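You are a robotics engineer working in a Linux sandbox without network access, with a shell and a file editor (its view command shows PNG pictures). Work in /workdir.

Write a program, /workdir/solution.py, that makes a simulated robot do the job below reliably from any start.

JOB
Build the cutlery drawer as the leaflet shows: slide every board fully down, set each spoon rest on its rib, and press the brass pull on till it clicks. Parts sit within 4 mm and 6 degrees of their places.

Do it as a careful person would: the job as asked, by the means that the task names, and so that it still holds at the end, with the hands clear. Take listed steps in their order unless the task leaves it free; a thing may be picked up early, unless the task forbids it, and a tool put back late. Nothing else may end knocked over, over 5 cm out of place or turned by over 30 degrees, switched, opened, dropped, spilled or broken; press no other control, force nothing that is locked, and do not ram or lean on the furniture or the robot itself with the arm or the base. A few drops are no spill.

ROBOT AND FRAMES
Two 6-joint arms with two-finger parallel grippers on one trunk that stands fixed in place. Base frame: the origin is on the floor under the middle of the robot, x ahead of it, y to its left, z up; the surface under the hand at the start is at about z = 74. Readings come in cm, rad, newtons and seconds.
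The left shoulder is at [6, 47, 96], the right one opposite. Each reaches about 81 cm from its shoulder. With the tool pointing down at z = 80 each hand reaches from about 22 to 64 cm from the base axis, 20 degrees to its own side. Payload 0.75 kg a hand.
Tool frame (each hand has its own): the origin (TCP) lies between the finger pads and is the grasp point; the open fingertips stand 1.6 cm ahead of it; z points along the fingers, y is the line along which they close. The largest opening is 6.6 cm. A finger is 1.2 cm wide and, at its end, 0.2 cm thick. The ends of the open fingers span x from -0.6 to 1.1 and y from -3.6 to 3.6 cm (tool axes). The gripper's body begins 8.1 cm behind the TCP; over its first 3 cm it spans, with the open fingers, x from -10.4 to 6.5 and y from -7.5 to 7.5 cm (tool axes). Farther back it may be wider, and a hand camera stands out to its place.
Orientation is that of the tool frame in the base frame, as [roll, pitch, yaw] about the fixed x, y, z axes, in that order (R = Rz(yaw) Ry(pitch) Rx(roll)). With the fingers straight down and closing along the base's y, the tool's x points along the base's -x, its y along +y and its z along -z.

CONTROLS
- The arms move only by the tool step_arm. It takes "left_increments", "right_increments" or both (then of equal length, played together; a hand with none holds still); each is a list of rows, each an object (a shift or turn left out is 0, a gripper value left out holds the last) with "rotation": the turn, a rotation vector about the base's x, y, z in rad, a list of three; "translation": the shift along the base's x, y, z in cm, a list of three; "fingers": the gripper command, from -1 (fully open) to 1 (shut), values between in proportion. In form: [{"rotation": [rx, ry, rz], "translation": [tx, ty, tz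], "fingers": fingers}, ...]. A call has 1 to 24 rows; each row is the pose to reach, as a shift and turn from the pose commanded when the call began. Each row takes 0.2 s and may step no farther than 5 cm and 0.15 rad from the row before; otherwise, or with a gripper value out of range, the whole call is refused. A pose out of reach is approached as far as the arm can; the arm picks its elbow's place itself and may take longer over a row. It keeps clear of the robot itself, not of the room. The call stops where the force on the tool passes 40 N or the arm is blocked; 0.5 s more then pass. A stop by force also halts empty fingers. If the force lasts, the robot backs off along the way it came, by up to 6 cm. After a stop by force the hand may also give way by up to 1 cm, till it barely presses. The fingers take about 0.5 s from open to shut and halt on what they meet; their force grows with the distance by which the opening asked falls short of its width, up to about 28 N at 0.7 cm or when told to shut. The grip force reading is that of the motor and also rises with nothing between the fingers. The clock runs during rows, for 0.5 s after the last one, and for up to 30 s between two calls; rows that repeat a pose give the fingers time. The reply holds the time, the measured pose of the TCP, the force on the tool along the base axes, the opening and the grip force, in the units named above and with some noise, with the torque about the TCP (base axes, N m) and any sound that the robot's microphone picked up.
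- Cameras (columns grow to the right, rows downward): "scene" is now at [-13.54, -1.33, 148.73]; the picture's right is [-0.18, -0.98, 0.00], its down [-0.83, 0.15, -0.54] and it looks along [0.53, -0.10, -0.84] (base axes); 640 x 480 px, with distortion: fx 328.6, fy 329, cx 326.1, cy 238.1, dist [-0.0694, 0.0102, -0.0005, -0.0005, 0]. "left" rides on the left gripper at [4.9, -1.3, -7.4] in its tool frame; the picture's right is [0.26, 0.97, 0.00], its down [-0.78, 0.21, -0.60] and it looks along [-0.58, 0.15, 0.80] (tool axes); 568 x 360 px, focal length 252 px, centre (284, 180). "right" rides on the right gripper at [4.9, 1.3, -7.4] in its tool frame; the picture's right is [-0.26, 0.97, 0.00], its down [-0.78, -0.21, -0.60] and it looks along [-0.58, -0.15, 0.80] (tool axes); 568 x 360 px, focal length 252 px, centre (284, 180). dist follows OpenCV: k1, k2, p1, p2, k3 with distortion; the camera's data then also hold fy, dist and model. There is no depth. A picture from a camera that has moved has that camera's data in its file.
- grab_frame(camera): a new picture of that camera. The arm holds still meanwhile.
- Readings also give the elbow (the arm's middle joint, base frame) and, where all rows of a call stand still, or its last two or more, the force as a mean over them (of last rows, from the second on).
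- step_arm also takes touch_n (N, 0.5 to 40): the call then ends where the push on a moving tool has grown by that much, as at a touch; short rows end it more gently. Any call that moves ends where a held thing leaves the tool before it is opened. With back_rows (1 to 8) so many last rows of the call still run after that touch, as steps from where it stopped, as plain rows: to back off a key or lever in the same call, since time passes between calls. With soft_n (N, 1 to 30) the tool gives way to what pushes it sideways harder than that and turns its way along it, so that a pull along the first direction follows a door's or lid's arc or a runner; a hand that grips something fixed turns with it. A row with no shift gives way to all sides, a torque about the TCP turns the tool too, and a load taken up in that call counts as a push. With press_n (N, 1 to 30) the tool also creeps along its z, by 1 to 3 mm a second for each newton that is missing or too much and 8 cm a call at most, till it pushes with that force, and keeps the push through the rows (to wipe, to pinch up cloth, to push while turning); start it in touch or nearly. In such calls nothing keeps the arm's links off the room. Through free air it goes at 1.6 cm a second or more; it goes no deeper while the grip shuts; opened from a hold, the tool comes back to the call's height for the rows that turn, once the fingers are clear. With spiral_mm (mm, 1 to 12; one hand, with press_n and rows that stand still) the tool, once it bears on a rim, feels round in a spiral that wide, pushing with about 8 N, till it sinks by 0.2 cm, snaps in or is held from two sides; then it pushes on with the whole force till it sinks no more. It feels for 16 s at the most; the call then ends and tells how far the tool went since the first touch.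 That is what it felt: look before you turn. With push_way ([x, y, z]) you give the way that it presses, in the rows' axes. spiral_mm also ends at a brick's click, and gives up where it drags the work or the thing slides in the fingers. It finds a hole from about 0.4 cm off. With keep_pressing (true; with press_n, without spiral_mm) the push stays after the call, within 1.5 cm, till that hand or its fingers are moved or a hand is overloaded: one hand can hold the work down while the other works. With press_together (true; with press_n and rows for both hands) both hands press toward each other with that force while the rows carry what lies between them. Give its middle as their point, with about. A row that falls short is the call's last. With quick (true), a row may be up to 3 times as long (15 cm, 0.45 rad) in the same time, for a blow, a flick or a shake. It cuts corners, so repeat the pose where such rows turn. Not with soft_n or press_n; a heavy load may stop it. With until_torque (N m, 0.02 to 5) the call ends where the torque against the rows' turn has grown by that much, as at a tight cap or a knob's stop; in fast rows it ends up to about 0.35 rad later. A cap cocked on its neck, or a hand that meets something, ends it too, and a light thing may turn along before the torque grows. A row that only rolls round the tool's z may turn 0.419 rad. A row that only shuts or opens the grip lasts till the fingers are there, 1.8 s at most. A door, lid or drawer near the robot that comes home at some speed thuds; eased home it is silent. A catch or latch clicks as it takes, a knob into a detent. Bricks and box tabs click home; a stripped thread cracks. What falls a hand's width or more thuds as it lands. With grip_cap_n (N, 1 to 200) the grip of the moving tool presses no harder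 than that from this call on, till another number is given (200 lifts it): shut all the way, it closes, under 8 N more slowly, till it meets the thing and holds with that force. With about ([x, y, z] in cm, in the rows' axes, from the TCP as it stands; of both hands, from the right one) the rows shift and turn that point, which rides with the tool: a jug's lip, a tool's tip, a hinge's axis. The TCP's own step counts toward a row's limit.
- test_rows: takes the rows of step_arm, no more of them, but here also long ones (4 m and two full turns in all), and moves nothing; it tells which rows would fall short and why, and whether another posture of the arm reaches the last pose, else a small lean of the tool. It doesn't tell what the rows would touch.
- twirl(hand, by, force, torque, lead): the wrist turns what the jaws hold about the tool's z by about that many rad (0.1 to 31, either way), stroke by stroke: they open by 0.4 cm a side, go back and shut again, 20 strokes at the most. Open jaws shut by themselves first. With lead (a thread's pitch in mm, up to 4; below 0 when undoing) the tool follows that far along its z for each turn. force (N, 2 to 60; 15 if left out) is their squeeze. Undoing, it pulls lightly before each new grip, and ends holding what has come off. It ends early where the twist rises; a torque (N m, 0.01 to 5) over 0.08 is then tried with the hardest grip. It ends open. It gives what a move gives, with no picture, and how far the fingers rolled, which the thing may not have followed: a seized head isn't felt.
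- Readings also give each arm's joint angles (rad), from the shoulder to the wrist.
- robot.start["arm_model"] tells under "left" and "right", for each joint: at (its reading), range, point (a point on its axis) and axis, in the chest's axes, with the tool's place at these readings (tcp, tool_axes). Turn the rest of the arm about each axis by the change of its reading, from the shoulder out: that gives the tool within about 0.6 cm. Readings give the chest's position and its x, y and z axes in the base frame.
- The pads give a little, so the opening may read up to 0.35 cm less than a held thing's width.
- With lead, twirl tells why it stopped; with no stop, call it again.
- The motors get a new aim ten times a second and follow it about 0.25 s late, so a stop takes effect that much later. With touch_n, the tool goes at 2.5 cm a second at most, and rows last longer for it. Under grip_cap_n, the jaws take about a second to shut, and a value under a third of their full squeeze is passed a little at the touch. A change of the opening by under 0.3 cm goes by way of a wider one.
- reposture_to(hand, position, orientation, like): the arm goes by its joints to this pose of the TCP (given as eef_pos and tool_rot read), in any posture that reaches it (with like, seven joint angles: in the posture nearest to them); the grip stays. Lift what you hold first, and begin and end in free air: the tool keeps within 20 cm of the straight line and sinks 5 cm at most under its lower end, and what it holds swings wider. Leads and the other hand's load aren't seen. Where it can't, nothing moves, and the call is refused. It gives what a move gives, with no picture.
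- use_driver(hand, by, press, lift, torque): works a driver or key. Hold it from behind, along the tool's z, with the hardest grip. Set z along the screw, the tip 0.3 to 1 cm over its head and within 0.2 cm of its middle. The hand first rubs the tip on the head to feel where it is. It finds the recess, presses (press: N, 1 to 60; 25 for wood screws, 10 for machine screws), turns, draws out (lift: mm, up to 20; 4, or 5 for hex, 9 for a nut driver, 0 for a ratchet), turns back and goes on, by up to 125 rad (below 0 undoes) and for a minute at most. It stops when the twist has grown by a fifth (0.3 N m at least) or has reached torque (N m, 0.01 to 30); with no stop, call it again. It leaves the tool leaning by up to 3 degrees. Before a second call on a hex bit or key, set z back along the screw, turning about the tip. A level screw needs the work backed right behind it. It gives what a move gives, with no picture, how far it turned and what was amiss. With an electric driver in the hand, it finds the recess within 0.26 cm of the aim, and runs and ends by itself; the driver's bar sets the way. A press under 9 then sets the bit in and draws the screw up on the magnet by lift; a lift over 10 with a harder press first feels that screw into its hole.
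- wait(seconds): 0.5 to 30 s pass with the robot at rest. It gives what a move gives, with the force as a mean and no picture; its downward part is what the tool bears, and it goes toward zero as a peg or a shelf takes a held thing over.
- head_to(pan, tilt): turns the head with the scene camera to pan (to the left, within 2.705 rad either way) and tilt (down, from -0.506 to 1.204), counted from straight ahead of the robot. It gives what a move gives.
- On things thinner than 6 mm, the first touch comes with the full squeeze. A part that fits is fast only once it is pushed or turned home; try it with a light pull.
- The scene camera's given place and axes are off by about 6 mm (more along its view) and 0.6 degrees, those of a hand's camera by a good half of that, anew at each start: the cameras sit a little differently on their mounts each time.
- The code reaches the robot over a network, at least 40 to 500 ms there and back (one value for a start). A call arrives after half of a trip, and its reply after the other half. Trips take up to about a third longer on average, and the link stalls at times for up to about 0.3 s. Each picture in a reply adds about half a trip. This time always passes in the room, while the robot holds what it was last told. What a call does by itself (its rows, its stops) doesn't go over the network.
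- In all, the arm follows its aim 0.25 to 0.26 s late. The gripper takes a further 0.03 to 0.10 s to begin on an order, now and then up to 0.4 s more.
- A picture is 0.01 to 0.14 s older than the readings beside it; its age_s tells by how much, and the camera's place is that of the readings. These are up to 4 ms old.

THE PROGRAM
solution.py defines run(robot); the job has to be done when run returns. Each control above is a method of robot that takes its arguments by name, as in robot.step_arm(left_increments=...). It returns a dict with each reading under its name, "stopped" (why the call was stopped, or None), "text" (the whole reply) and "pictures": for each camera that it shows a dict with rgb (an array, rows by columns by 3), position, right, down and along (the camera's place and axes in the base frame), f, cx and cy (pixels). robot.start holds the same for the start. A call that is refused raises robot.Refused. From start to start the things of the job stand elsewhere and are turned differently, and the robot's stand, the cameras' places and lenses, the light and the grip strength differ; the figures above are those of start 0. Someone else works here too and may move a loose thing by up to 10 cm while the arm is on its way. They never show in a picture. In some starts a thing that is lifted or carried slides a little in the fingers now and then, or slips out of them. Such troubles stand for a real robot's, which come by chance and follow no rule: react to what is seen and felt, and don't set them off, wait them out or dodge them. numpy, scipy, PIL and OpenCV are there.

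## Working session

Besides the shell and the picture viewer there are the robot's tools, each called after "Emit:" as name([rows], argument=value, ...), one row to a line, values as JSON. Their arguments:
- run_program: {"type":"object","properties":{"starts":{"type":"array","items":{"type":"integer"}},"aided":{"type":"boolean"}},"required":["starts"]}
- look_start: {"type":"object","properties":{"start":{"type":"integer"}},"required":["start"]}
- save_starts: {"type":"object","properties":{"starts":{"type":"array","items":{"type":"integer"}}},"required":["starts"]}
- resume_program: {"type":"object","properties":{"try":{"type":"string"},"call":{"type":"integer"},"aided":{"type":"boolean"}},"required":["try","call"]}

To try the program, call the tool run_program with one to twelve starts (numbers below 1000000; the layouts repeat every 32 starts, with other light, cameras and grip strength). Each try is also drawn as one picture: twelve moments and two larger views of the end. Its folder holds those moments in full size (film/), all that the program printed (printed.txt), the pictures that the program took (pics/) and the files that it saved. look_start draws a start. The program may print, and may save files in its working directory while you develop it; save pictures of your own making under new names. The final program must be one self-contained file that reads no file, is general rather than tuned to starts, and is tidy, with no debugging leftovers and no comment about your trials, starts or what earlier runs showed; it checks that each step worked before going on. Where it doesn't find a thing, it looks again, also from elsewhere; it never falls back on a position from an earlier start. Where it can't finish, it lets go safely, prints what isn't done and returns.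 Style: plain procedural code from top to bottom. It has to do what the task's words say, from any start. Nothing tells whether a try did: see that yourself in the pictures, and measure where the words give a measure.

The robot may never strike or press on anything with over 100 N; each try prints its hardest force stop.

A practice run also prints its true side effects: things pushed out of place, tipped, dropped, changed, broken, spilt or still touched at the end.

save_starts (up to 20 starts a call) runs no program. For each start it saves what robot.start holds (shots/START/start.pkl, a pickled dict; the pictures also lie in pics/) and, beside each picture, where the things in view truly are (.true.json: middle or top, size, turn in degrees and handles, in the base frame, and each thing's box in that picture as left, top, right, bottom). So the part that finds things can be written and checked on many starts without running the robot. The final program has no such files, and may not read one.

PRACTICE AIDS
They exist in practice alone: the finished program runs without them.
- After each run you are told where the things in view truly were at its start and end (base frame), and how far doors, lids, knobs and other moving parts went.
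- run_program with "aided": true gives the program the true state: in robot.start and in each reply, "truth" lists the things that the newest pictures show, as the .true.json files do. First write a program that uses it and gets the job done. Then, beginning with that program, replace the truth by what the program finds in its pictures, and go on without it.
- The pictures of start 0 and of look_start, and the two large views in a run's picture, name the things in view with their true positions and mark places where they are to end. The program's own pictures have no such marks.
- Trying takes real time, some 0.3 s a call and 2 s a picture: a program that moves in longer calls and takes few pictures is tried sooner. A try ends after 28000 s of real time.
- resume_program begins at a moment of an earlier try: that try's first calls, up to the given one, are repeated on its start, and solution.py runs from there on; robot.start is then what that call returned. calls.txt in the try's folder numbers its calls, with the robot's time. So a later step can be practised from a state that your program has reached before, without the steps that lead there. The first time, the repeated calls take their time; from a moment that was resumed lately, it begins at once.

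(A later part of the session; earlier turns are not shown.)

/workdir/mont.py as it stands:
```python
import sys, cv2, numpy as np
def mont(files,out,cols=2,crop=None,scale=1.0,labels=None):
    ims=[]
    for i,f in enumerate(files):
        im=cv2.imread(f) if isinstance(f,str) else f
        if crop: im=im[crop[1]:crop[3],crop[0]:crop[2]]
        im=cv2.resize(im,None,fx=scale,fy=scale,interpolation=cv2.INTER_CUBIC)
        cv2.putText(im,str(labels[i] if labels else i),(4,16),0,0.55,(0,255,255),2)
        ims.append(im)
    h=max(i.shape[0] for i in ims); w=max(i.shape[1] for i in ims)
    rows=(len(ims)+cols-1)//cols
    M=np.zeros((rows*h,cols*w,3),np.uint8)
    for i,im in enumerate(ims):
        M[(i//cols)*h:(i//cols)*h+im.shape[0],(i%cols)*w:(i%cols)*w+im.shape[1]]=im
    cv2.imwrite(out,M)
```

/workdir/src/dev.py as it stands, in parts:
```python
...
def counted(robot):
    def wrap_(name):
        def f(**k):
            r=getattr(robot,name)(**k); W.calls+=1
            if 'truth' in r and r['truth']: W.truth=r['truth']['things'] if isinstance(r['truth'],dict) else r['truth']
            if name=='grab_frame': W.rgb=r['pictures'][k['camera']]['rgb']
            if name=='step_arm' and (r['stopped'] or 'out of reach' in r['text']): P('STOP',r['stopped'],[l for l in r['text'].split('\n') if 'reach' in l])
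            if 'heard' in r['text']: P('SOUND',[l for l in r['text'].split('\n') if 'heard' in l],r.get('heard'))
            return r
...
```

Emit:
run_program(starts=[1024,1025,1026,1027,1028,1029,1030,1031,1033,1034,1036,1038])

```text
start 1024: the program ran to its end; ended at 1969 s after 830 calls; force stops 0; side effects: none; picture: runs/039_start1024/film.png
truly, at the start (base frame, cm): drawer shell middle [37.2, -4.5, 77.5], turned 90.0 degrees; grooved end board middle [39.5, 36.5, 77.6], turned -90.0 degrees; grooved end board middle [39.5, 32.5, 77.6], turned -90.0 degrees; long divider middle [39.5, 28.5, 77.0], turned 0.0 degrees; long divider middle [39.5, 24.7, 77.0], turned 0.0 degrees; long divider middle [39.5, 20.9, 77.0], turned 0.0 degrees; cross divider middle [42.5, -30.0, 77.0], turned -90.0 degrees; cross divider middle [42.5, -33.8, 77.0], turned -90.0 degrees; spoon rest middle [51.9, -57.3, 75.3], turned -171.0 degrees; spoon rest middle [67.3, -43.2, 75.3], turned 27.0 degrees; spoon rest middle [62.1, -29.1, 75.3], turned 55.0 degrees; spoon rest middle [27.3, -26.3, 75.3], turned 30.0 degrees; drawer front middle [42.5, -38.5, 78.8], turned -90.0 degrees; edge pull middle [31.3, -48.7, 74.8], turned -25.0 degrees
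truly, at the end (base frame, cm): drawer shell middle [41.1, -10.5, 77.5], turned -26.0 degrees; grooved end board middle [54.8, -17.0, 77.9], turned 154.0 degrees; grooved end board middle [26.7, -3.5, 77.9], turned -26.0 degrees; long divider middle [38.3, -15.2, 77.3], turned -26.0 degrees; long divider middle [40.7, -10.3, 77.3], turned -26.0 degrees; long divider middle [43.1, -5.4, 77.3], turned -26.0 degrees; cross divider middle [44.5, -12.1, 77.3], turned -26.0 degrees; cross divider middle [49.4, -14.5, 77.3], turned -26.0 degrees; spoon rest middle [31.5, -8.7, 76.2], turned 154.0 degrees; spoon rest middle [36.1, 0.8, 76.2], turned 154.0 degrees; spoon rest middle [33.8, -3.9, 76.2], turned -26.0 degrees; spoon rest middle [29.1, -13.7, 76.2], turned -26.0 degrees; drawer front middle [57.2, -18.2, 78.3], turned -26.0 degrees; edge pull middle [58.6, -18.9, 81.6], turned -25.0 degrees
The drawer is built.

start 1025: the program ran to its end; ended at 1729 s after 831 calls; force stops 0; side effects: none; picture: runs/039_start1025/film.png
truly, at the start (base frame, cm): drawer shell middle [40.8, 1.0, 77.5], turned 92.0 degrees; grooved end board middle [39.5, 36.5, 77.6], turned -90.0 degrees; grooved end board middle [39.5, 32.5, 77.6], turned -90.0 degrees; long divider middle [39.5, 28.5, 77.0], turned 0.0 degrees; long divider middle [39.5, 24.7, 77.0], turned 0.0 degrees; long divider middle [39.5, 20.9, 77.0], turned 0.0 degrees; cross divider middle [42.5, -30.0, 77.0], turned -90.0 degrees; cross divider middle [42.5, -33.8, 77.0], turned -90.0 degrees; spoon rest middle [63.7, -34.6, 75.3], turned 120.0 degrees; spoon rest middle [57.9, -48.1, 75.3], turned 152.0 degrees; spoon rest middle [23.0, -39.0, 75.3], turned -40.0 degrees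; spoon rest middle [39.0, -48.1, 75.3], turned -171.0 degrees; drawer front middle [42.5, -38.5, 78.8], turned -90.0 degrees; edge pull middle [51.3, -21.2, 74.8], turned -1.0 degrees; drawer leaflet middle [73.7, -7.1, 87.3], turned -94.0 degrees
truly, at the end (base frame, cm): drawer shell middle [43.6, -7.9, 77.5], turned 158.0 degrees; grooved end board middle [29.6, -2.1, 77.9], turned -22.0 degrees; grooved end board middle [58.4, -14.0, 77.9], turned 158.0 degrees; long divider middle [42.0, -13.1, 77.3], turned 158.0 degrees; long divider middle [44.0, -8.0, 77.3], turned 158.0 degrees; long divider middle [46.1, -3.0, 77.3], turned 158.0 degrees; cross divider middle [40.1, -6.4, 77.3], turned 158.0 degrees; cross divider middle [35.0, -4.3, 77.3], turned 158.0 degrees; spoon rest middle [51.3, -13.9, 76.2], turned 158.0 degrees; spoon rest middle [55.5, -3.9, 76.2], turned 158.0 degrees; spoon rest middle [49.2, -19.0, 76.2], turned 157.0 degrees; spoon rest middle [53.4, -8.9, 76.2], turned -22.0 degrees; drawer front middle [27.0, -1.2, 78.3], turned 158.0 degrees; edge pull middle [25.6, -0.6, 81.6], turned 158.0 degrees
The drawer is built.

start 1026: the program ran to its end; ended at 1868 s after 802 calls; force stops 0; side effects: none; picture: runs/039_start1026/film.png
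truly, at the start (base frame, cm): drawer shell middle [41.5, -4.3, 77.5], turned -92.0 degrees; grooved end board middle [39.5, 36.5, 77.6], turned -90.0 degrees; grooved end board middle [39.5, 32.5, 77.6], turned -90.0 degrees; long divider middle [39.5, 28.5, 77.0], turned 0.0 degrees; long divider middle [39.5, 24.7, 77.0], turned 0.0 degrees; long divider middle [39.5, 20.9, 77.0], turned 0.0 degrees; cross divider middle [42.5, -30.0, 77.0], turned -90.0 degrees; cross divider middle [42.5, -33.8, 77.0], turned -90.0 degrees; spoon rest middle [32.4, -45.0, 75.3], turned 157.0 degrees; spoon rest middle [31.1, -38.4, 75.3], turned 7.0 degrees; spoon rest middle [23.4, -45.0, 75.3], turned 178.0 degrees; spoon rest middle [62.0, -15.0, 75.3], turned -149.0 degrees; drawer front middle [61.8, -36.6, 78.2], turned 173.0 degrees; edge pull middle [52.3, -47.3, 74.8], turned -165.0 degrees
truly, at the end (base frame, cm): drawer shell middle [37.1, -6.1, 77.5], turned -86.0 degrees; grooved end board middle [36.1, 9.8, 77.9], turned -86.0 degrees; grooved end board middle [38.0, -21.3, 77.9], turned 94.0 degrees; long divider middle [31.6, -6.1, 77.3], turned -86.0 degrees; long divider middle [37.1, -5.8, 77.3], turned -87.0 degrees; long divider middle [42.5, -5.5, 77.3], turned -87.0 degrees; cross divider middle [37.4, -10.0, 77.3], turned -86.0 degrees; cross divider middle [37.7, -15.4, 77.3], turned -86.0 degrees; spoon rest middle [44.8, 3.8, 76.2], turned -86.0 degrees; spoon rest middle [39.4, 3.4, 76.2], turned -87.0 degrees; spoon rest middle [33.8, 3.1, 76.2], turned 94.0 degrees; spoon rest middle [28.5, 2.7, 76.2], turned 94.0 degrees; drawer front middle [63.4, -37.3, 75.1], turned 28.0 degrees; edge pull middle [33.9, -56.1, 74.8], turned -136.0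 degrees
Not done: 1 x front, 1 x pull

start 1027: the program ran to its end; ended at 1826 s after 765 calls; force stops 0; side effects: none; picture: runs/039_start1027/film.png
truly, at the start (base frame, cm): drawer shell middle [35.9, -2.8, 77.5], turned -94.0 degrees; grooved end board middle [39.5, 36.5, 77.6], turned -90.0 degrees; grooved end board middle [39.5, 32.5, 77.6], turned -90.0 degrees; long divider middle [39.5, 28.5, 77.0], turned 0.0 degrees; long divider middle [39.5, 24.7, 77.0], turned 0.0 degrees; long divider middle [39.5, 20.9, 77.0], turned 0.0 degrees; cross divider middle [42.5, -30.0, 77.0], turned -90.0 degrees; cross divider middle [42.5, -33.8, 77.0], turned -90.0 degrees; spoon rest middle [28.3, -51.6, 75.3], turned 5.0 degrees; spoon rest middle [55.9, -19.4, 75.3], turned -50.0 degrees; spoon rest middle [40.1, -46.4, 75.3], turned 164.0 degrees; spoon rest middle [53.9, -50.6, 75.3], turned -123.0 degrees; drawer front middle [64.0, -42.7, 78.2], turned -4.0 degrees; edge pull middle [57.6, -26.9, 74.8], turned -15.0 degrees; drawer leaflet middle [74.0, 2.9, 87.3], turned -90.0 degrees
truly, at the end (base frame, cm): drawer shell middle [45.5, -6.3, 77.5], turned 170.0 degrees; grooved end board middle [61.3, -8.9, 77.9], turned 170.0 degrees; grooved end board middle [30.5, -3.8, 77.9], turned -10.0 degrees; long divider middle [46.8, -1.0, 77.3], turned 171.0 degrees; long divider middle [45.9, -6.4, 77.3], turned 171.0 degrees; long divider middle [45.1, -11.8, 77.3], turned 171.0 degrees; cross divider middle [41.8, -5.7, 77.3], turned 170.0 degrees; cross divider middle [36.4, -4.8, 77.3], turned 170.0 degrees; spoon rest middle [55.3, -5.1, 76.2], turned 170.0 degrees; spoon rest middle [53.4, -16.0, 76.2], turned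 170.0 degrees; spoon rest middle [54.4, -10.5, 76.2], turned 170.0 degrees; spoon rest middle [56.2, 0.1, 76.2], turned -10.0 degrees; drawer front middle [27.9, -3.2, 78.3], turned 170.0 degrees; edge pull middle [26.4, -3.0, 81.6], turned 170.0 degrees
The drawer is built.

start 1028: the program ran to its end; ended at 1805 s after 815 calls; force stops 0; side effects: none; picture: runs/039_start1028/film.png
truly, at the start (base frame, cm): drawer shell middle [44.8, -2.1, 77.5], turned -94.0 degrees; grooved end board middle [39.5, 36.5, 77.6], turned -90.0 degrees; grooved end board middle [39.5, 32.5, 77.6], turned -90.0 degrees; long divider middle [39.5, 28.5, 77.0], turned 0.0 degrees; long divider middle [39.5, 24.7, 77.0], turned 0.0 degrees; long divider middle [39.5, 20.9, 77.0], turned 0.0 degrees; cross divider middle [42.5, -30.0, 77.0], turned -90.0 degrees; cross divider middle [42.5, -33.8, 77.0], turned -90.0 degrees; spoon rest middle [35.2, -45.6, 75.3], turned -64.0 degrees; spoon rest middle [64.6, -37.0, 75.3], turned 83.0 degrees; spoon rest middle [34.7, -58.6, 75.3], turned 130.0 degrees; spoon rest middle [52.7, -49.6, 75.3], turned -45.0 degrees; drawer front middle [42.5, -38.5, 78.8], turned -90.0 degrees; edge pull middle [24.2, -21.4, 74.8], turned -129.0 degrees; drawer leaflet middle [73.8, -3.6, 87.3], turned -99.0 degrees
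truly, at the end (base frame, cm): drawer shell middle [45.7, -1.0, 77.5], turned -180.0 degrees; grooved end board middle [61.7, -1.0, 77.9], turned -180.0 degrees; grooved end board middle [30.5, -1.0, 77.9], turned 0.0 degrees; long divider middle [46.1, 4.4, 77.3], turned 180.0 degrees; long divider middle [46.1, -1.0, 77.3], turned -180.0 degrees; long divider middle [46.2, -6.5, 77.3], turned 180.0 degrees; cross divider middle [41.9, -1.0, 77.3], turned -180.0 degrees; cross divider middle [36.4, -1.0, 77.3], turned -180.0 degrees; spoon rest middle [55.1, 7.3, 76.2], turned 0.0 degrees; spoon rest middle [55.2, -9.1, 76.2], turned -180.0 degrees; spoon rest middle [55.1, -3.7, 76.2], turned -179.0 degrees; spoon rest middle [55.1, 1.7, 76.2], turned 0.0 degrees; drawer front middle [27.8, -1.1, 78.3], turned -180.0 degrees; edge pull middle [26.3, -1.1, 81.6], turned -180.0 degrees
The drawer is built.

start 1029: the program ran to its end; ended at 1726 s after 781 calls; force stops 0; side effects: none; picture: runs/039_start1029/film.png
truly, at the start (base frame, cm): drawer shell middle [47.0, -2.7, 77.5], turned -88.0 degrees; grooved end board middle [39.5, 36.5, 77.6], turned -90.0 degrees; grooved end board middle [39.5, 32.5, 77.6], turned -90.0 degrees; long divider middle [39.5, 28.5, 77.0], turned 0.0 degrees; long divider middle [39.5, 24.7, 77.0], turned 0.0 degrees; long divider middle [39.5, 20.9, 77.0], turned 0.0 degrees; cross divider middle [42.5, -30.0, 77.0], turned -90.0 degrees; cross divider middle [42.5, -33.8, 77.0], turned -90.0 degrees; spoon rest middle [28.8, -42.3, 75.3], turned 178.0 degrees; spoon rest middle [40.8, -45.5, 75.3], turned -9.0 degrees; spoon rest middle [47.0, -59.2, 75.3], turned -96.0 degrees; spoon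 rest middle [47.0, -43.7, 75.3], turned 28.0 degrees; drawer front middle [56.5, -43.1, 78.2], turned -179.0 degrees; edge pull middle [24.5, -16.2, 74.8], turned 169.0 degrees; drawer leaflet middle [73.8, -9.4, 87.3], turned -94.0 degrees
truly, at the end (base frame, cm): drawer shell middle [43.3, -4.5, 77.5], turned 157.0 degrees; grooved end board middle [58.0, -10.7, 77.9], turned 157.0 degrees; grooved end board middle [29.3, 1.5, 77.9], turned -23.0 degrees; long divider middle [45.9, 0.4, 77.3], turned 157.0 degrees; long divider middle [43.7, -4.5, 77.3], turned 157.0 degrees; long divider middle [41.6, -9.6, 77.3], turned 157.0 degrees; cross divider middle [39.9, -2.9, 77.3], turned 157.0 degrees; cross divider middle [34.8, -0.8, 77.3], turned 157.0 degrees; spoon rest middle [55.2, -0.5, 76.2], turned -23.0 degrees; spoon rest middle [53.1, -5.5, 76.2], turned -23.0 degrees; spoon rest middle [51.0, -10.5, 76.2], turned -23.0 degrees; spoon rest middle [48.8, -15.6, 76.2], turned -23.0 degrees; drawer front middle [26.8, 2.5, 78.3], turned 157.0 degrees; edge pull middle [25.4, 3.1, 81.6], turned 158.0 degrees
The drawer is built.

start 1030: the program ran to its end; ended at 2015 s after 900 calls; force stops 0; side effects: none; picture: runs/039_start1030/film.png
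truly, at the start (base frame, cm): drawer shell middle [40.7, 2.2, 77.5], turned -172.0 degrees; grooved end board middle [39.5, 36.5, 77.6], turned -90.0 degrees; grooved end board middle [39.5, 32.5, 77.6], turned -90.0 degrees; long divider middle [39.5, 28.5, 77.0], turned 0.0 degrees; long divider middle [39.5, 24.7, 77.0], turned 0.0 degrees; long divider middle [39.5, 20.9, 77.0], turned 0.0 degrees; cross divider middle [42.5, -30.0, 77.0], turned -90.0 degrees; cross divider middle [42.5, -33.8, 77.0], turned -90.0 degrees; spoon rest middle [52.1, -44.0, 75.3], turned -125.0 degrees; spoon rest middle [30.8, -17.4, 75.3], turned -114.0 degrees; spoon rest middle [43.3, -51.7, 75.3], turned -172.0 degrees; spoon rest middle [62.6, -41.9, 75.3], turned -134.0 degrees; drawer front middle [42.5, -38.5, 78.8], turned -90.0 degrees; edge pull middle [47.5, -21.5, 74.8], turned 104.0 degrees
truly, at the end (base frame, cm): drawer shell middle [43.4, -0.6, 77.5], turned -149.0 degrees; grooved end board middle [30.5, -8.5, 77.9], turned 31.0 degrees; grooved end board middle [57.1, 7.6, 77.9], turned -149.0 degrees; long divider middle [41.0, 4.2, 77.3], turned -149.0 degrees; long divider middle [43.8, -0.5, 77.3], turned -149.0 degrees; long divider middle [46.7, -5.1, 77.3], turned -149.0 degrees; cross divider middle [40.2, -2.6, 77.3], turned -149.0 degrees; cross divider middle [35.5, -5.5, 77.3], turned -149.0 degrees; spoon rest middle [50.1, 6.5, 76.2], turned -148.0 degrees; spoon rest middle [55.8, -2.9, 76.2], turned 31.0 degrees; spoon rest middle [53.0, 1.7, 76.2], turned -149.0 degrees; spoon rest middle [47.3, 11.2, 76.2], turned -149.0 degrees; drawer front middle [28.1, -9.9, 78.3], turned -149.0 degrees; edge pull middle [26.8, -10.6, 81.6],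 turned -149.0 degrees
The drawer is built.

start 1031: the program ran to its end; ended at 1945 s after 807 calls; force stops 0; side effects: none; picture: runs/039_start1031/film.png
truly, at the start (base frame, cm): drawer shell middle [34.8, -0.8, 77.5], turned -100.0 degrees; grooved end board middle [39.5, 36.5, 77.6], turned -90.0 degrees; grooved end board middle [39.5, 32.5, 77.6], turned -90.0 degrees; long divider middle [39.5, 28.5, 77.0], turned 0.0 degrees; long divider middle [39.5, 24.7, 77.0], turned 0.0 degrees; long divider middle [39.5, 20.9, 77.0], turned 0.0 degrees; cross divider middle [42.5, -30.0, 77.0], turned -90.0 degrees; cross divider middle [42.5, -33.8, 77.0], turned -90.0 degrees; spoon rest middle [35.1, -56.5, 75.3], turned -173.0 degrees; spoon rest middle [55.3, -47.6, 75.3], turned -76.0 degrees; spoon rest middle [29.9, -49.9, 75.3], turned -121.0 degrees; spoon rest middle [48.2, -47.6, 75.3], turned 18.0 degrees; drawer front middle [42.5, -38.5, 78.8], turned -90.0 degrees; edge pull middle [29.2, -24.7, 74.8], turned -26.0 degrees; drawer leaflet middle [76.0, -2.7, 87.3], turned -88.0 degrees
truly, at the end (base frame, cm): drawer shell middle [40.3, -9.2, 77.5], turned -25.0 degrees; grooved end board middle [25.8, -2.5, 77.9], turned -25.0 degrees; grooved end board middle [54.1, -15.6, 77.9], turned 155.0 degrees; long divider middle [37.7, -14.0, 77.3], turned -25.0 degrees; long divider middle [40.0, -9.1, 77.3], turned -25.0 degrees; long divider middle [42.3, -4.1, 77.3], turned -25.0 degrees; cross divider middle [43.8, -10.8, 77.3], turned -25.0 degrees; cross divider middle [48.8, -13.1, 77.3], turned -25.0 degrees; spoon rest middle [28.4, -12.6, 76.2], turned 155.0 degrees; spoon rest middle [35.3, 2.3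, 76.2], turned -25.0 degrees; spoon rest middle [33.0, -2.8, 76.2], turned 155.0 degrees; spoon rest middle [30.7, -7.7, 76.2], turned -25.0 degrees; drawer front middle [56.6, -16.8, 78.3], turned -25.0 degrees; edge pull middle [57.9, -17.5, 81.6], turned -25.0 degrees
The drawer is built.

start 1033: the program ran to its end; ended at 1921 s after 855 calls; force stops 0; side effects: none; picture: runs/039_start1033/film.png
truly, at the start (base frame, cm): drawer shell middle [42.6, -2.9, 77.5], turned -115.0 degrees; grooved end board middle [39.5, 36.5, 77.6], turned -90.0 degrees; grooved end board middle [39.5, 32.5, 77.6], turned -90.0 degrees; long divider middle [39.5, 28.5, 77.0], turned 0.0 degrees; long divider middle [39.5, 24.7, 77.0], turned 0.0 degrees; long divider middle [39.5, 20.9, 77.0], turned 0.0 degrees; cross divider middle [42.5, -30.0, 77.0], turned -90.0 degrees; cross divider middle [42.5, -33.8, 77.0], turned -90.0 degrees; spoon rest middle [33.0, -55.6, 75.3], turned 45.0 degrees; spoon rest middle [36.1, -46.3, 75.3], turned -84.0 degrees; spoon rest middle [51.0, -43.2, 75.3], turned 70.0 degrees; spoon rest middle [49.1, -55.3, 75.3], turned 57.0 degrees; drawer front middle [42.5, -38.5, 78.8], turned -90.0 degrees; edge pull middle [28.9, -44.3, 74.8], turned 49.0 degrees; drawer leaflet middle [76.0, 1.0, 87.3], turned -95.0 degrees
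truly, at the end (base frame, cm): drawer shell middle [39.8, -11.4, 77.5], turned -17.0 degrees; grooved end board middle [24.5, -6.8, 77.9], turned -17.0 degrees; grooved end board middle [54.4, -15.7, 77.9], turned 163.0 degrees; long divider middle [37.9, -16.5, 77.3], turned -17.0 degrees; long divider middle [39.5, -11.3, 77.3], turned -17.0 degrees; long divider middle [41.0, -6.1, 77.3], turned -17.0 degrees; cross divider middle [43.4, -12.5, 77.3], turned -17.0 degrees; cross divider middle [48.7, -14.0, 77.3], turned -17.0 degrees; spoon rest middle [28.4, -16.5, 76.2], turned -17.0 degrees; spoon rest middle [31.7, -6.0, 76.2], turned -17.0 degrees; spoon rest middle [33.3, -0.8, 76.2], turned -17.0 degrees; spoon rest middle [30.0, -11.4, 76.2], turned -17.0 degrees; drawer front middle [57.0, -16.6, 78.3], turned -17.0 degrees; edge pull middle [58.4, -17.0, 81.6], turned -17.0 degrees
The drawer is built.

start 1034: the program ran to its end; ended at 2154 s after 932 calls; force stops 0; side effects: none; picture: runs/039_start1034/film.png
truly, at the start (base frame, cm): drawer shell middle [50.8, -0.3, 77.5], turned -88.0 degrees; grooved end board middle [39.5, 36.5, 77.6], turned -90.0 degrees; grooved end board middle [39.5, 32.5, 77.6], turned -90.0 degrees; long divider middle [39.5, 28.5, 77.0], turned 0.0 degrees; long divider middle [39.5, 24.7, 77.0], turned 0.0 degrees; long divider middle [39.5, 20.9, 77.0], turned 0.0 degrees; cross divider middle [42.5, -30.0, 77.0], turned -90.0 degrees; cross divider middle [42.5, -33.8, 77.0], turned -90.0 degrees; spoon rest middle [28.3, -49.5, 75.3], turned -146.0 degrees; spoon rest middle [35.5, -49.7, 75.3], turned 121.0 degrees; spoon rest middle [66.1, -40.0, 75.3], turned 110.0 degrees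; spoon rest middle [43.9, -47.8, 75.3], turned 62.0 degrees; drawer front middle [42.5, -38.5, 78.8], turned -90.0 degrees; edge pull middle [25.5, -33.0, 75.8], turned -90.0 degrees; drawer leaflet middle [76.5, -5.1, 87.3], turned -95.0 degrees
truly, at the end (base frame, cm): drawer shell middle [44.0, -11.2, 77.5], turned 164.0 degrees; grooved end board middle [59.3, -15.6, 77.9], turned 164.0 degrees; grooved end board middle [29.4, -7.0, 77.9], turned -16.0 degrees; long divider middle [45.8, -6.1, 77.3], turned 164.0 degrees; long divider middle [42.8, -16.5, 77.3], turned 164.0 degrees; long divider middle [44.3, -11.3, 77.3], turned 164.0 degrees; cross divider middle [40.3, -10.1, 77.3], turned 164.0 degrees; cross divider middle [35.0, -8.6, 77.3], turned 164.0 degrees; spoon rest middle [53.8, -11.1, 76.2], turned -16.0 degrees; spoon rest middle [52.3, -16.4, 76.2], turned 163.0 degrees; spoon rest middle [50.8, -21.5, 76.2], turned -16.0 degrees; spoon rest middle [55.3, -5.8, 76.2], turned 164.0 degrees; drawer front middle [26.8, -6.1, 78.3], turned 164.0 degrees; edge pull middle [25.4, -5.7, 81.6], turned 164.0 degrees
The drawer is built.

start 1036: the program ran to its end; ended at 2202 s after 976 calls; force stops 0; side effects: none; picture: runs/039_start1036/film.png
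truly, at the start (base frame, cm): drawer shell middle [45.7, -9.8, 77.5], turned -84.0 degrees; grooved end board middle [39.5, 36.5, 77.6], turned -90.0 degrees; grooved end board middle [39.5, 32.5, 77.6], turned -90.0 degrees; long divider middle [39.5, 28.5, 77.0], turned 0.0 degrees; long divider middle [39.5, 24.7, 77.0], turned 0.0 degrees; long divider middle [39.5, 20.9, 77.0], turned 0.0 degrees; cross divider middle [42.5, -30.0, 77.0], turned -90.0 degrees; cross divider middle [42.5, -33.8, 77.0], turned -90.0 degrees; spoon rest middle [30.6, -48.0, 75.3], turned 2.0 degrees; spoon rest middle [56.7, -45.6, 75.3], turned -20.0 degrees; spoon rest middle [29.9, -39.0, 75.3], turned 62.0 degrees; spoon rest middle [68.2, -30.1, 75.3], turned -164.0 degrees; drawer front middle [35.6, -54.6, 78.2], turned -87.0 degrees; edge pull middle [27.1, -18.2, 74.8], turned -111.0 degrees; drawer leaflet middle [73.8, 7.7, 87.3], turned -92.0 degrees
truly, at the end (base frame, cm): drawer shell middle [43.0, -3.1, 77.5], turned -74.0 degrees; grooved end board middle [38.7, 12.3, 77.9], turned -74.0 degrees; grooved end board middle [47.0, -17.7, 77.9], turned 106.0 degrees; long divider middle [37.6, -4.1, 77.3], turned -75.0 degrees; long divider middle [42.8, -2.7, 77.3], turned -75.0 degrees; long divider middle [48.1, -1.3, 77.3], turned -75.0 degrees; cross divider middle [45.4, -12.1, 77.3], turned 106.0 degrees; cross divider middle [44.0, -6.8, 77.3], turned -74.0 degrees; spoon rest middle [43.2, 6.8, 76.2], turned -74.0 degrees; spoon rest middle [37.9, 5.3, 76.2], turned -75.0 degrees; spoon rest middle [48.4, 8.2, 76.2], turned -74.0 degrees; spoon rest middle [32.7, 3.8, 76.2], turned -74.0 degrees; drawer front middle [47.9, -20.3, 78.3], turned -74.0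 degrees; edge pull middle [48.3, -21.8, 81.6], turned -75.0 degrees
The drawer is built.

start 1038: the program ran to its end; ended at 1739 s after 765 calls; force stops 0; side effects: none; picture: runs/039_start1038/film.png
truly, at the start (base frame, cm): drawer shell middle [37.2, -2.6, 77.5], turned -95.0 degrees; grooved end board middle [39.5, 36.5, 77.6], turned -90.0 degrees; grooved end board middle [39.5, 32.5, 77.6], turned -90.0 degrees; long divider middle [39.5, 28.5, 77.0], turned 0.0 degrees; long divider middle [39.5, 24.7, 77.0], turned 0.0 degrees; long divider middle [39.5, 20.9, 77.0], turned 0.0 degrees; cross divider middle [42.5, -30.0, 77.0], turned -90.0 degrees; cross divider middle [42.5, -33.8, 77.0], turned -90.0 degrees; spoon rest middle [33.3, -25.0, 75.3], turned -117.0 degrees; spoon rest middle [66.6, -36.0, 75.3], turned 86.0 degrees; spoon rest middle [48.8, -45.6, 75.3], turned 99.0 degrees; spoon rest middle [58.8, -17.9, 75.3], turned -23.0 degrees; drawer front middle [42.5, -38.5, 78.8], turned -90.0 degrees; edge pull middle [40.2, -53.6, 74.8], turned -28.0 degrees; drawer leaflet middle [75.8, -2.4, 87.3], turned -84.0 degrees
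truly, at the end (base frame, cm): drawer shell middle [34.7, -6.0, 77.5], turned -87.0 degrees; grooved end board middle [34.0, 10.0, 77.9], turned -87.0 degrees; grooved end board middle [35.4, -21.1, 77.9], turned 93.0 degrees; long divider middle [29.3, -5.8, 77.3], turned -87.0 degrees; long divider middle [34.7, -5.6, 77.3], turned -87.0 degrees; long divider middle [40.2, -5.3, 77.3], turned -87.0 degrees; cross divider middle [34.9, -9.8, 77.3], turned -87.0 degrees; cross divider middle [35.1, -15.3, 77.3], turned -87.0 degrees; spoon rest middle [42.5, 3.8, 76.2], turned -87.0 degrees; spoon rest middle [31.6, 3.3, 76.2], turned 93.0 degrees; spoon rest middle [37.0, 3.6, 76.2], turned 92.0 degrees; spoon rest middle [26.1, 3.1, 76.2], turned 93.0 degrees; drawer front middle [35.6, -23.8, 78.3], turned -87.0 degrees; edge pull middle [35.7, -25.2, 81.6], turned -87.0 degrees
The drawer is built.
```

```bash
cd /workdir; head -3 runs/039_start1026/calls.txt | cut -c1-200; grep -n -i -E "stop|left the|thud|heard" runs/039_start10*/calls.txt | cut -c1-220 | head -20; tail -130 runs/039_start1026/calls.txt | cut -c1-60 | awk '{printf "%s | ", $0}' | sed 's/step_arm/s/g; s/grab_frame/G/g' | cut -c1-3000
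```

```text
1 5.0 s step_arm
2 6.0 s reposture_to
3 8.9 s step_arm
673 1566.6 s s | 674 1566.8 s G | 675 1570.4 s s | 676 1570.6 s G | 677 1573.2 s s | 678 1575.3 s s | 679 1577.8 s s | 680 1580.4 s s | 681 1580.6 s G | 682 1584.5 s s | 683 1585.5 s reposture_to | 684 1585.7 s G | 685 1589.6 s s | 686 1589.8 s G | 687 1592.4 s s | 688 1594.1 s s | 689 1594.3 s G | 690 1596.7 s s | 691 1598.0 s s | 692 1600.7 s s | 693 1600.9 s G | 694 1606.7 s s | 695 1608.2 s s | 696 1613.3 s s | 697 1613.5 s G | 698 1617.1 s s | 699 1624.1 s s | 700 1627.2 s s | 701 1629.8 s s | 702 1630.0 s G | 703 1630.9 s G | 704 1636.8 s s | 705 1642.3 s s | 706 1642.5 s G | 707 1646.1 s s | 708 1652.3 s s | 709 1656.3 s s | 710 1656.5 s G | 711 1657.0 s G | 712 1662.8 s s | 713 1668.3 s s | 714 1669.3 s s | 715 1669.5 s G | 716 1671.1 s s | 717 1674.6 s s | 718 1675.9 s s | 719 1680.4 s s | 720 1680.6 s G | 721 1681.0 s G | 722 1686.7 s s | 723 1687.7 s reposture_to | 724 1693.0 s s | 725 1694.0 s reposture_to | 726 1694.2 s G | 727 1698.1 s s | 728 1700.3 s s | 729 1700.5 s G | 730 1703.0 s s | 731 1703.2 s G | 732 1706.0 s s | 733 1707.3 s s | 734 1709.8 s s | 735 1712.2 s s | 736 1712.4 s G | 737 1714.2 s s | 738 1717.0 s s | 739 1720.5 s s | 740 1722.5 s s | 741 1723.4 s reposture_to | 742 1723.6 s G | 743 1724.1 s G | 744 1730.9 s s | 745 1734.0 s s | 746 1736.3 s s | 747 1736.6 s G | 748 1744.4 s s | 749 1747.5 s s | 750 1750.2 s s | 751 1750.5 s G | 752 1758.9 s s | 753 1762.0 s s | 754 1764.5 s s | 755 1764.7 s G | 756 1778.1 s s | 757 1781.2 s s | 758 1784.5 s s | 759 1787.0 s s | 760 1787.2 s G | 761 1789.6 s s | 762 1789.8 s G | 763 1791.9 s s | 764 1793.3 s s | 765 1796.1 s s | 766 1796.3 s G | 767 1799.7 s s | 768 1799.9 s G | 769 1803.8 s s | 770 1804.0 s G | 771 1806.6 s s | 772 1808.3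 s s | 773 1810.7 s s | 774 1813.4 s s | 775 1813.6 s G | 776 1818.1 s s | 777 1819.1 s reposture_to | 778 1819.3 s G | 779 1829.5 s s | 780 1831.3 s s | 781 1831.5 s G | 782 1834.0 s s | 783 1834.2 s G | 784 1836.3 s s | 785 1837.6 s s | 786 1840.4 s s | 787 1840.6 s G | 788 1844.5 s s | 789 1844.8 s G | 790 1848.5 s s | 791 1848.7 s G | 792 1851.0 s s | 793 1852.3 s s | 794 1854.6 s s | 795 1857.4 s s | 796 1857.6 s G | 797 1861.4 s s | 798 1862.4 s reposture_to | 799 1862.6 s G | 800 1864.3 s G | 801 1866.0 s G | 802 1867.7 s G | 
```

View /workdir/runs/039_start1026/film.png

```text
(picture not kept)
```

```bash
cd /workdir && ls runs/039_start1026/pics | grep png | sort -n | tail -22 | tr '\n' ' '; cat > t117.py <<'E'
import sys,glob,os,cv2
from mont import mont
run=sys.argv[1]; fs=sorted(glob.glob(f'runs/{run}/pics/*.png'),key=lambda f:int(os.path.basename(f).split('_')[0]))
a,b=int(sys.argv[2]),int(sys.argv[3]); fs=fs[a:b or None]
mont([cv2.resize(cv2.imread(f),(480,304)) for f in fs],'v/a.png',3,labels=[os.path.basename(f) for f in fs])
E
grep -c grab_frame runs/039_start1026/calls.txt; grep grab_frame runs/039_start1026/calls.txt | tail -26 | awk '{printf "%s ",$1}'; rm -f v/a.png; python t117.py 039_start1026 -25 -16
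```

```text
789_scene.png 790_scene.png 794_right.png 798_right.png 802_right.png 807_right.png 809_right.png 813_right.png 815_right.png 817_right.png 822_right.png 826_scene.png 829_right.png 831_right.png 835_right.png 837_right.png 839_right.png 844_right.png 847_scene.png 848_scene.png 849_scene.png 850_scene.png 279
726 729 731 736 742 743 747 751 755 760 762 766 768 770 775 778 781 783 787 789 791 796 799 800 801 802 
```

View /workdir/v/a.png

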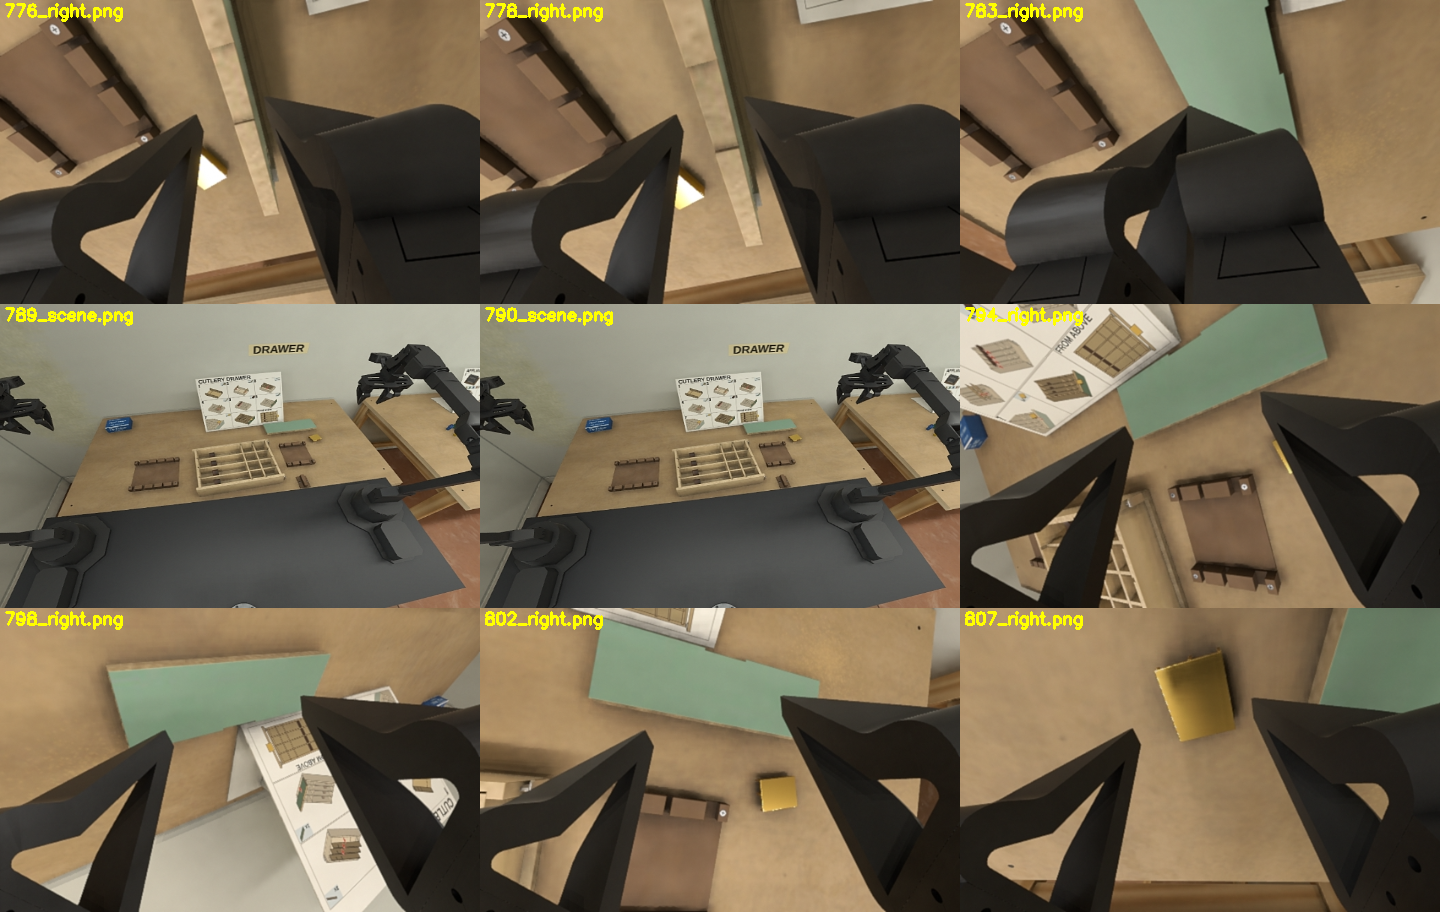

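```bash
cd /workdir && ls -d runs/037_* | tr '\n' ' '; for d in runs/037_start?  runs/037_start[12]? runs/037_start3[01]; do [ -d $d ] && { echo == $d; grep -E "FRONT|RESULT|NO WAY|set_down|set_aside|look#.* F" $d/log.txt | grep -B4 -A1 "FRONT set" | cut -c1-150 | head -24; }; done 2>/dev/null | head -70
```

```text
runs/037_start1 runs/037_start15 runs/037_start33 runs/037_start34 runs/037_start35 runs/037_start36 runs/037_start38 runs/037_start43 runs/037_start45 runs/037_start49 runs/037_start50 runs/037_start7 == runs/037_start1
[216] FRONT dropped face 1 est [ 41.  -61.9  75.1] up [0.01 1.   0.  ] sure True True true ([40.3, -62.1, 75.1], 90)
[238]   look#77 right E83 L96 C90 C127 r98 r99 S100 F100 s2.5 m101 
[240]   look#79 right E75 L112 C66 r101 S106 F100 s1.0 m95 
[251] set_aside  -> False cpu 0.5
[251] FRONT set est [ 41.  -62.   75.2] up [0.   1.   0.01] sure False True true ([40.5, -62.2, 75.1], 90)
[258]   look#89 scene E80 E86 L80 L81 L81 C73 C75 r82 r89 r92 r60 S64 P94 F97 s1.4 m79 
--
[296]   look#103 right F101 s1.5 m101 
[304]   look#108 right F107 s1.7 m107 
[304] set_down   -> True cpu 0.2
[304] set_aside  -> True cpu 0.5
[304] FRONT set est [ 42.9 -56.9  78.2] up [0. 0. 1.] sure True True true ([42.1, -57.3, 78.2], 0)
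[312]   look#112 scene E80 E86 L79 L81 L81 C73 C75 r80 r89 r92 r64 S64 P96 F74 s1.7 m77 
--
[385]   look#143 right r78 F90 s2.5 m86 
[393]   look#148 right F18 s1.3 m0 REJECT
[393] set_down   -> True cpu 0.7
[393] set_aside  -> True cpu 1.0
[393] FRONT set est [ 43.2 -55.7  78.2] up [ 0. -0.  1.] sure False True true ([42.7, -60.1, 75.1], 90)
[401]   look#152 scene E80 E86 L78 L80 L81 C74 C78 r82 r90 r92 r63 S64 P97 F24 s1.3 m78 
--
[443]   look#167 right r78 F92 s2.0 m87 
[451]   look#172 right F25 s1.5 m0 REJECT
[451] set_down   -> True cpu 0.6
== runs/037_start7
[223]   look#81 right r96 r80 F105 s2.2 m95 
[231]   look#86 right r100 F127 s1.3 m115 
[231] set_down   -> True cpu 0.2
[231] set_aside  -> True cpu 0.5
[231] FRONT set est [ 56.1 -55.4  78.2] up [-0.  0.  1.] sure True True true ([55.9, -55.5, 78.2], 0)
[241]   look#92 scene S77 E87 E96 L85 L90 L83 C77 C89 r82 r74 r65 P103 r63 F78 s1.9 m83 
--
[357]   look#149 right F49 s1.2 m49 REJECT
[365]   look#154 right r97 F28 s0.7 m97 
[365] set_down   -> True cpu 0.8
[365] set_aside  -> True cpu 1.3
[365] FRONT set est [ 53.5 -57.1  78.2] up [ 0. -0.  1.] sure False True true ([54.3, -59.2, 75.1], 90)
[375]   look#160 scene S77 E88 E95 L86 L90 L84 C74 C88 r73 r76 r69 P105 r68 F38 s1.2 m83 
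--
[417]   look#176 right r75 F88 s2.8 m82 
[426]   look#181 right r94 F124 s1.6 m113 
[426] set_down   -> True cpu 0.2
[426] set_aside  -> True cpu 0.5
[426] FRONT set est [ 53.4 -54.1  78.2] up [-0. -0.  1.] sure True True true ([53.2, -53.8, 78.2], 0)
[436]   look#187 scene S76 E88 E95 L85 L91 L84 C75 C88 r81 r74 r74 P106 r68 F79 s1.7 m83 
--
[525]   look#226 right F51 s1.7 m52 REJECT
[532]   look#231 right F37 s1.5 m0 REJECT
[532] set_down   -> True cpu 0.7
== runs/037_start15
[249]   look#85 right F74 s2.2 m74 
[258]   look#90 right F20 s0.6 m0 REJECT
[258] set_down   -> True cpu 0.5
[258] set_aside  -> True cpu 0.8
[258] FRONT set est [ 51.8 -52.7  78.2] up [ 0. -0.  1.] sure False True true ([52.9, -56.5, 75.1], 90)
[266]   look#94 scene E78 E89 L85 L85 L87 C81 C85 r90 r83 r94 r82 S75 P62 F30 s1.4 m82 
--
[312]   look#110 right F50 s1.4 m50 REJECT
[320]   look#115 right F45 s2.0 m0 REJECT
[320] set_down   -> True cpu 0.8
[320] set_aside  -> True cpu 1.2
[320] FRONT set est [ 51.9 -52.   78.2] up [ 0. -0.  1.] sure False True true ([52.6, -55.7, 75.1], 90)
[328]   look#119 scene E79 E89 L85 L85 L87 C83 C87 r91 r84 r93 r82 S75 P66 F34 s1.3 m83 
--
[376]   look#136 right F31 s1.6 m0 REJECT
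[384]   look#141 right F39 s2.0 m0 REJECT
[384] set_down   -> True cpu 0.9
[384] set_aside  -> True cpu 1.3
[384] FRONT set est [ 51.4 -51.   78.2] up [ 0. -0.  1.] sure False True true ([52.3, -55.1, 75.1], 90)
```

```bash
cd /workdir && cmp solution.py final_a.py && wc -l solution.py src/*.py && ls runs | tail -15
```

```text
  2617 solution.py
   175 src/a_geometry.py
   160 src/b_shapes.py
   143 src/c_estimate.py
   291 src/d_vision.py
   116 src/dev.py
   104 src/e_track.py
   193 src/e_yfind.py
   244 src/f_motion.py
   412 src/g_plan.py
   243 src/h_skills.py
   328 src/i_seat.py
   176 src/j_survey.py
   148 src/y_run.py
  5350 total
038_start218
038_start219
038_start223
039_start1024
039_start1025
039_start1026
039_start1027
039_start1028
039_start1029
039_start1030
039_start1031
039_start1033
039_start1034
039_start1036
039_start1038
```

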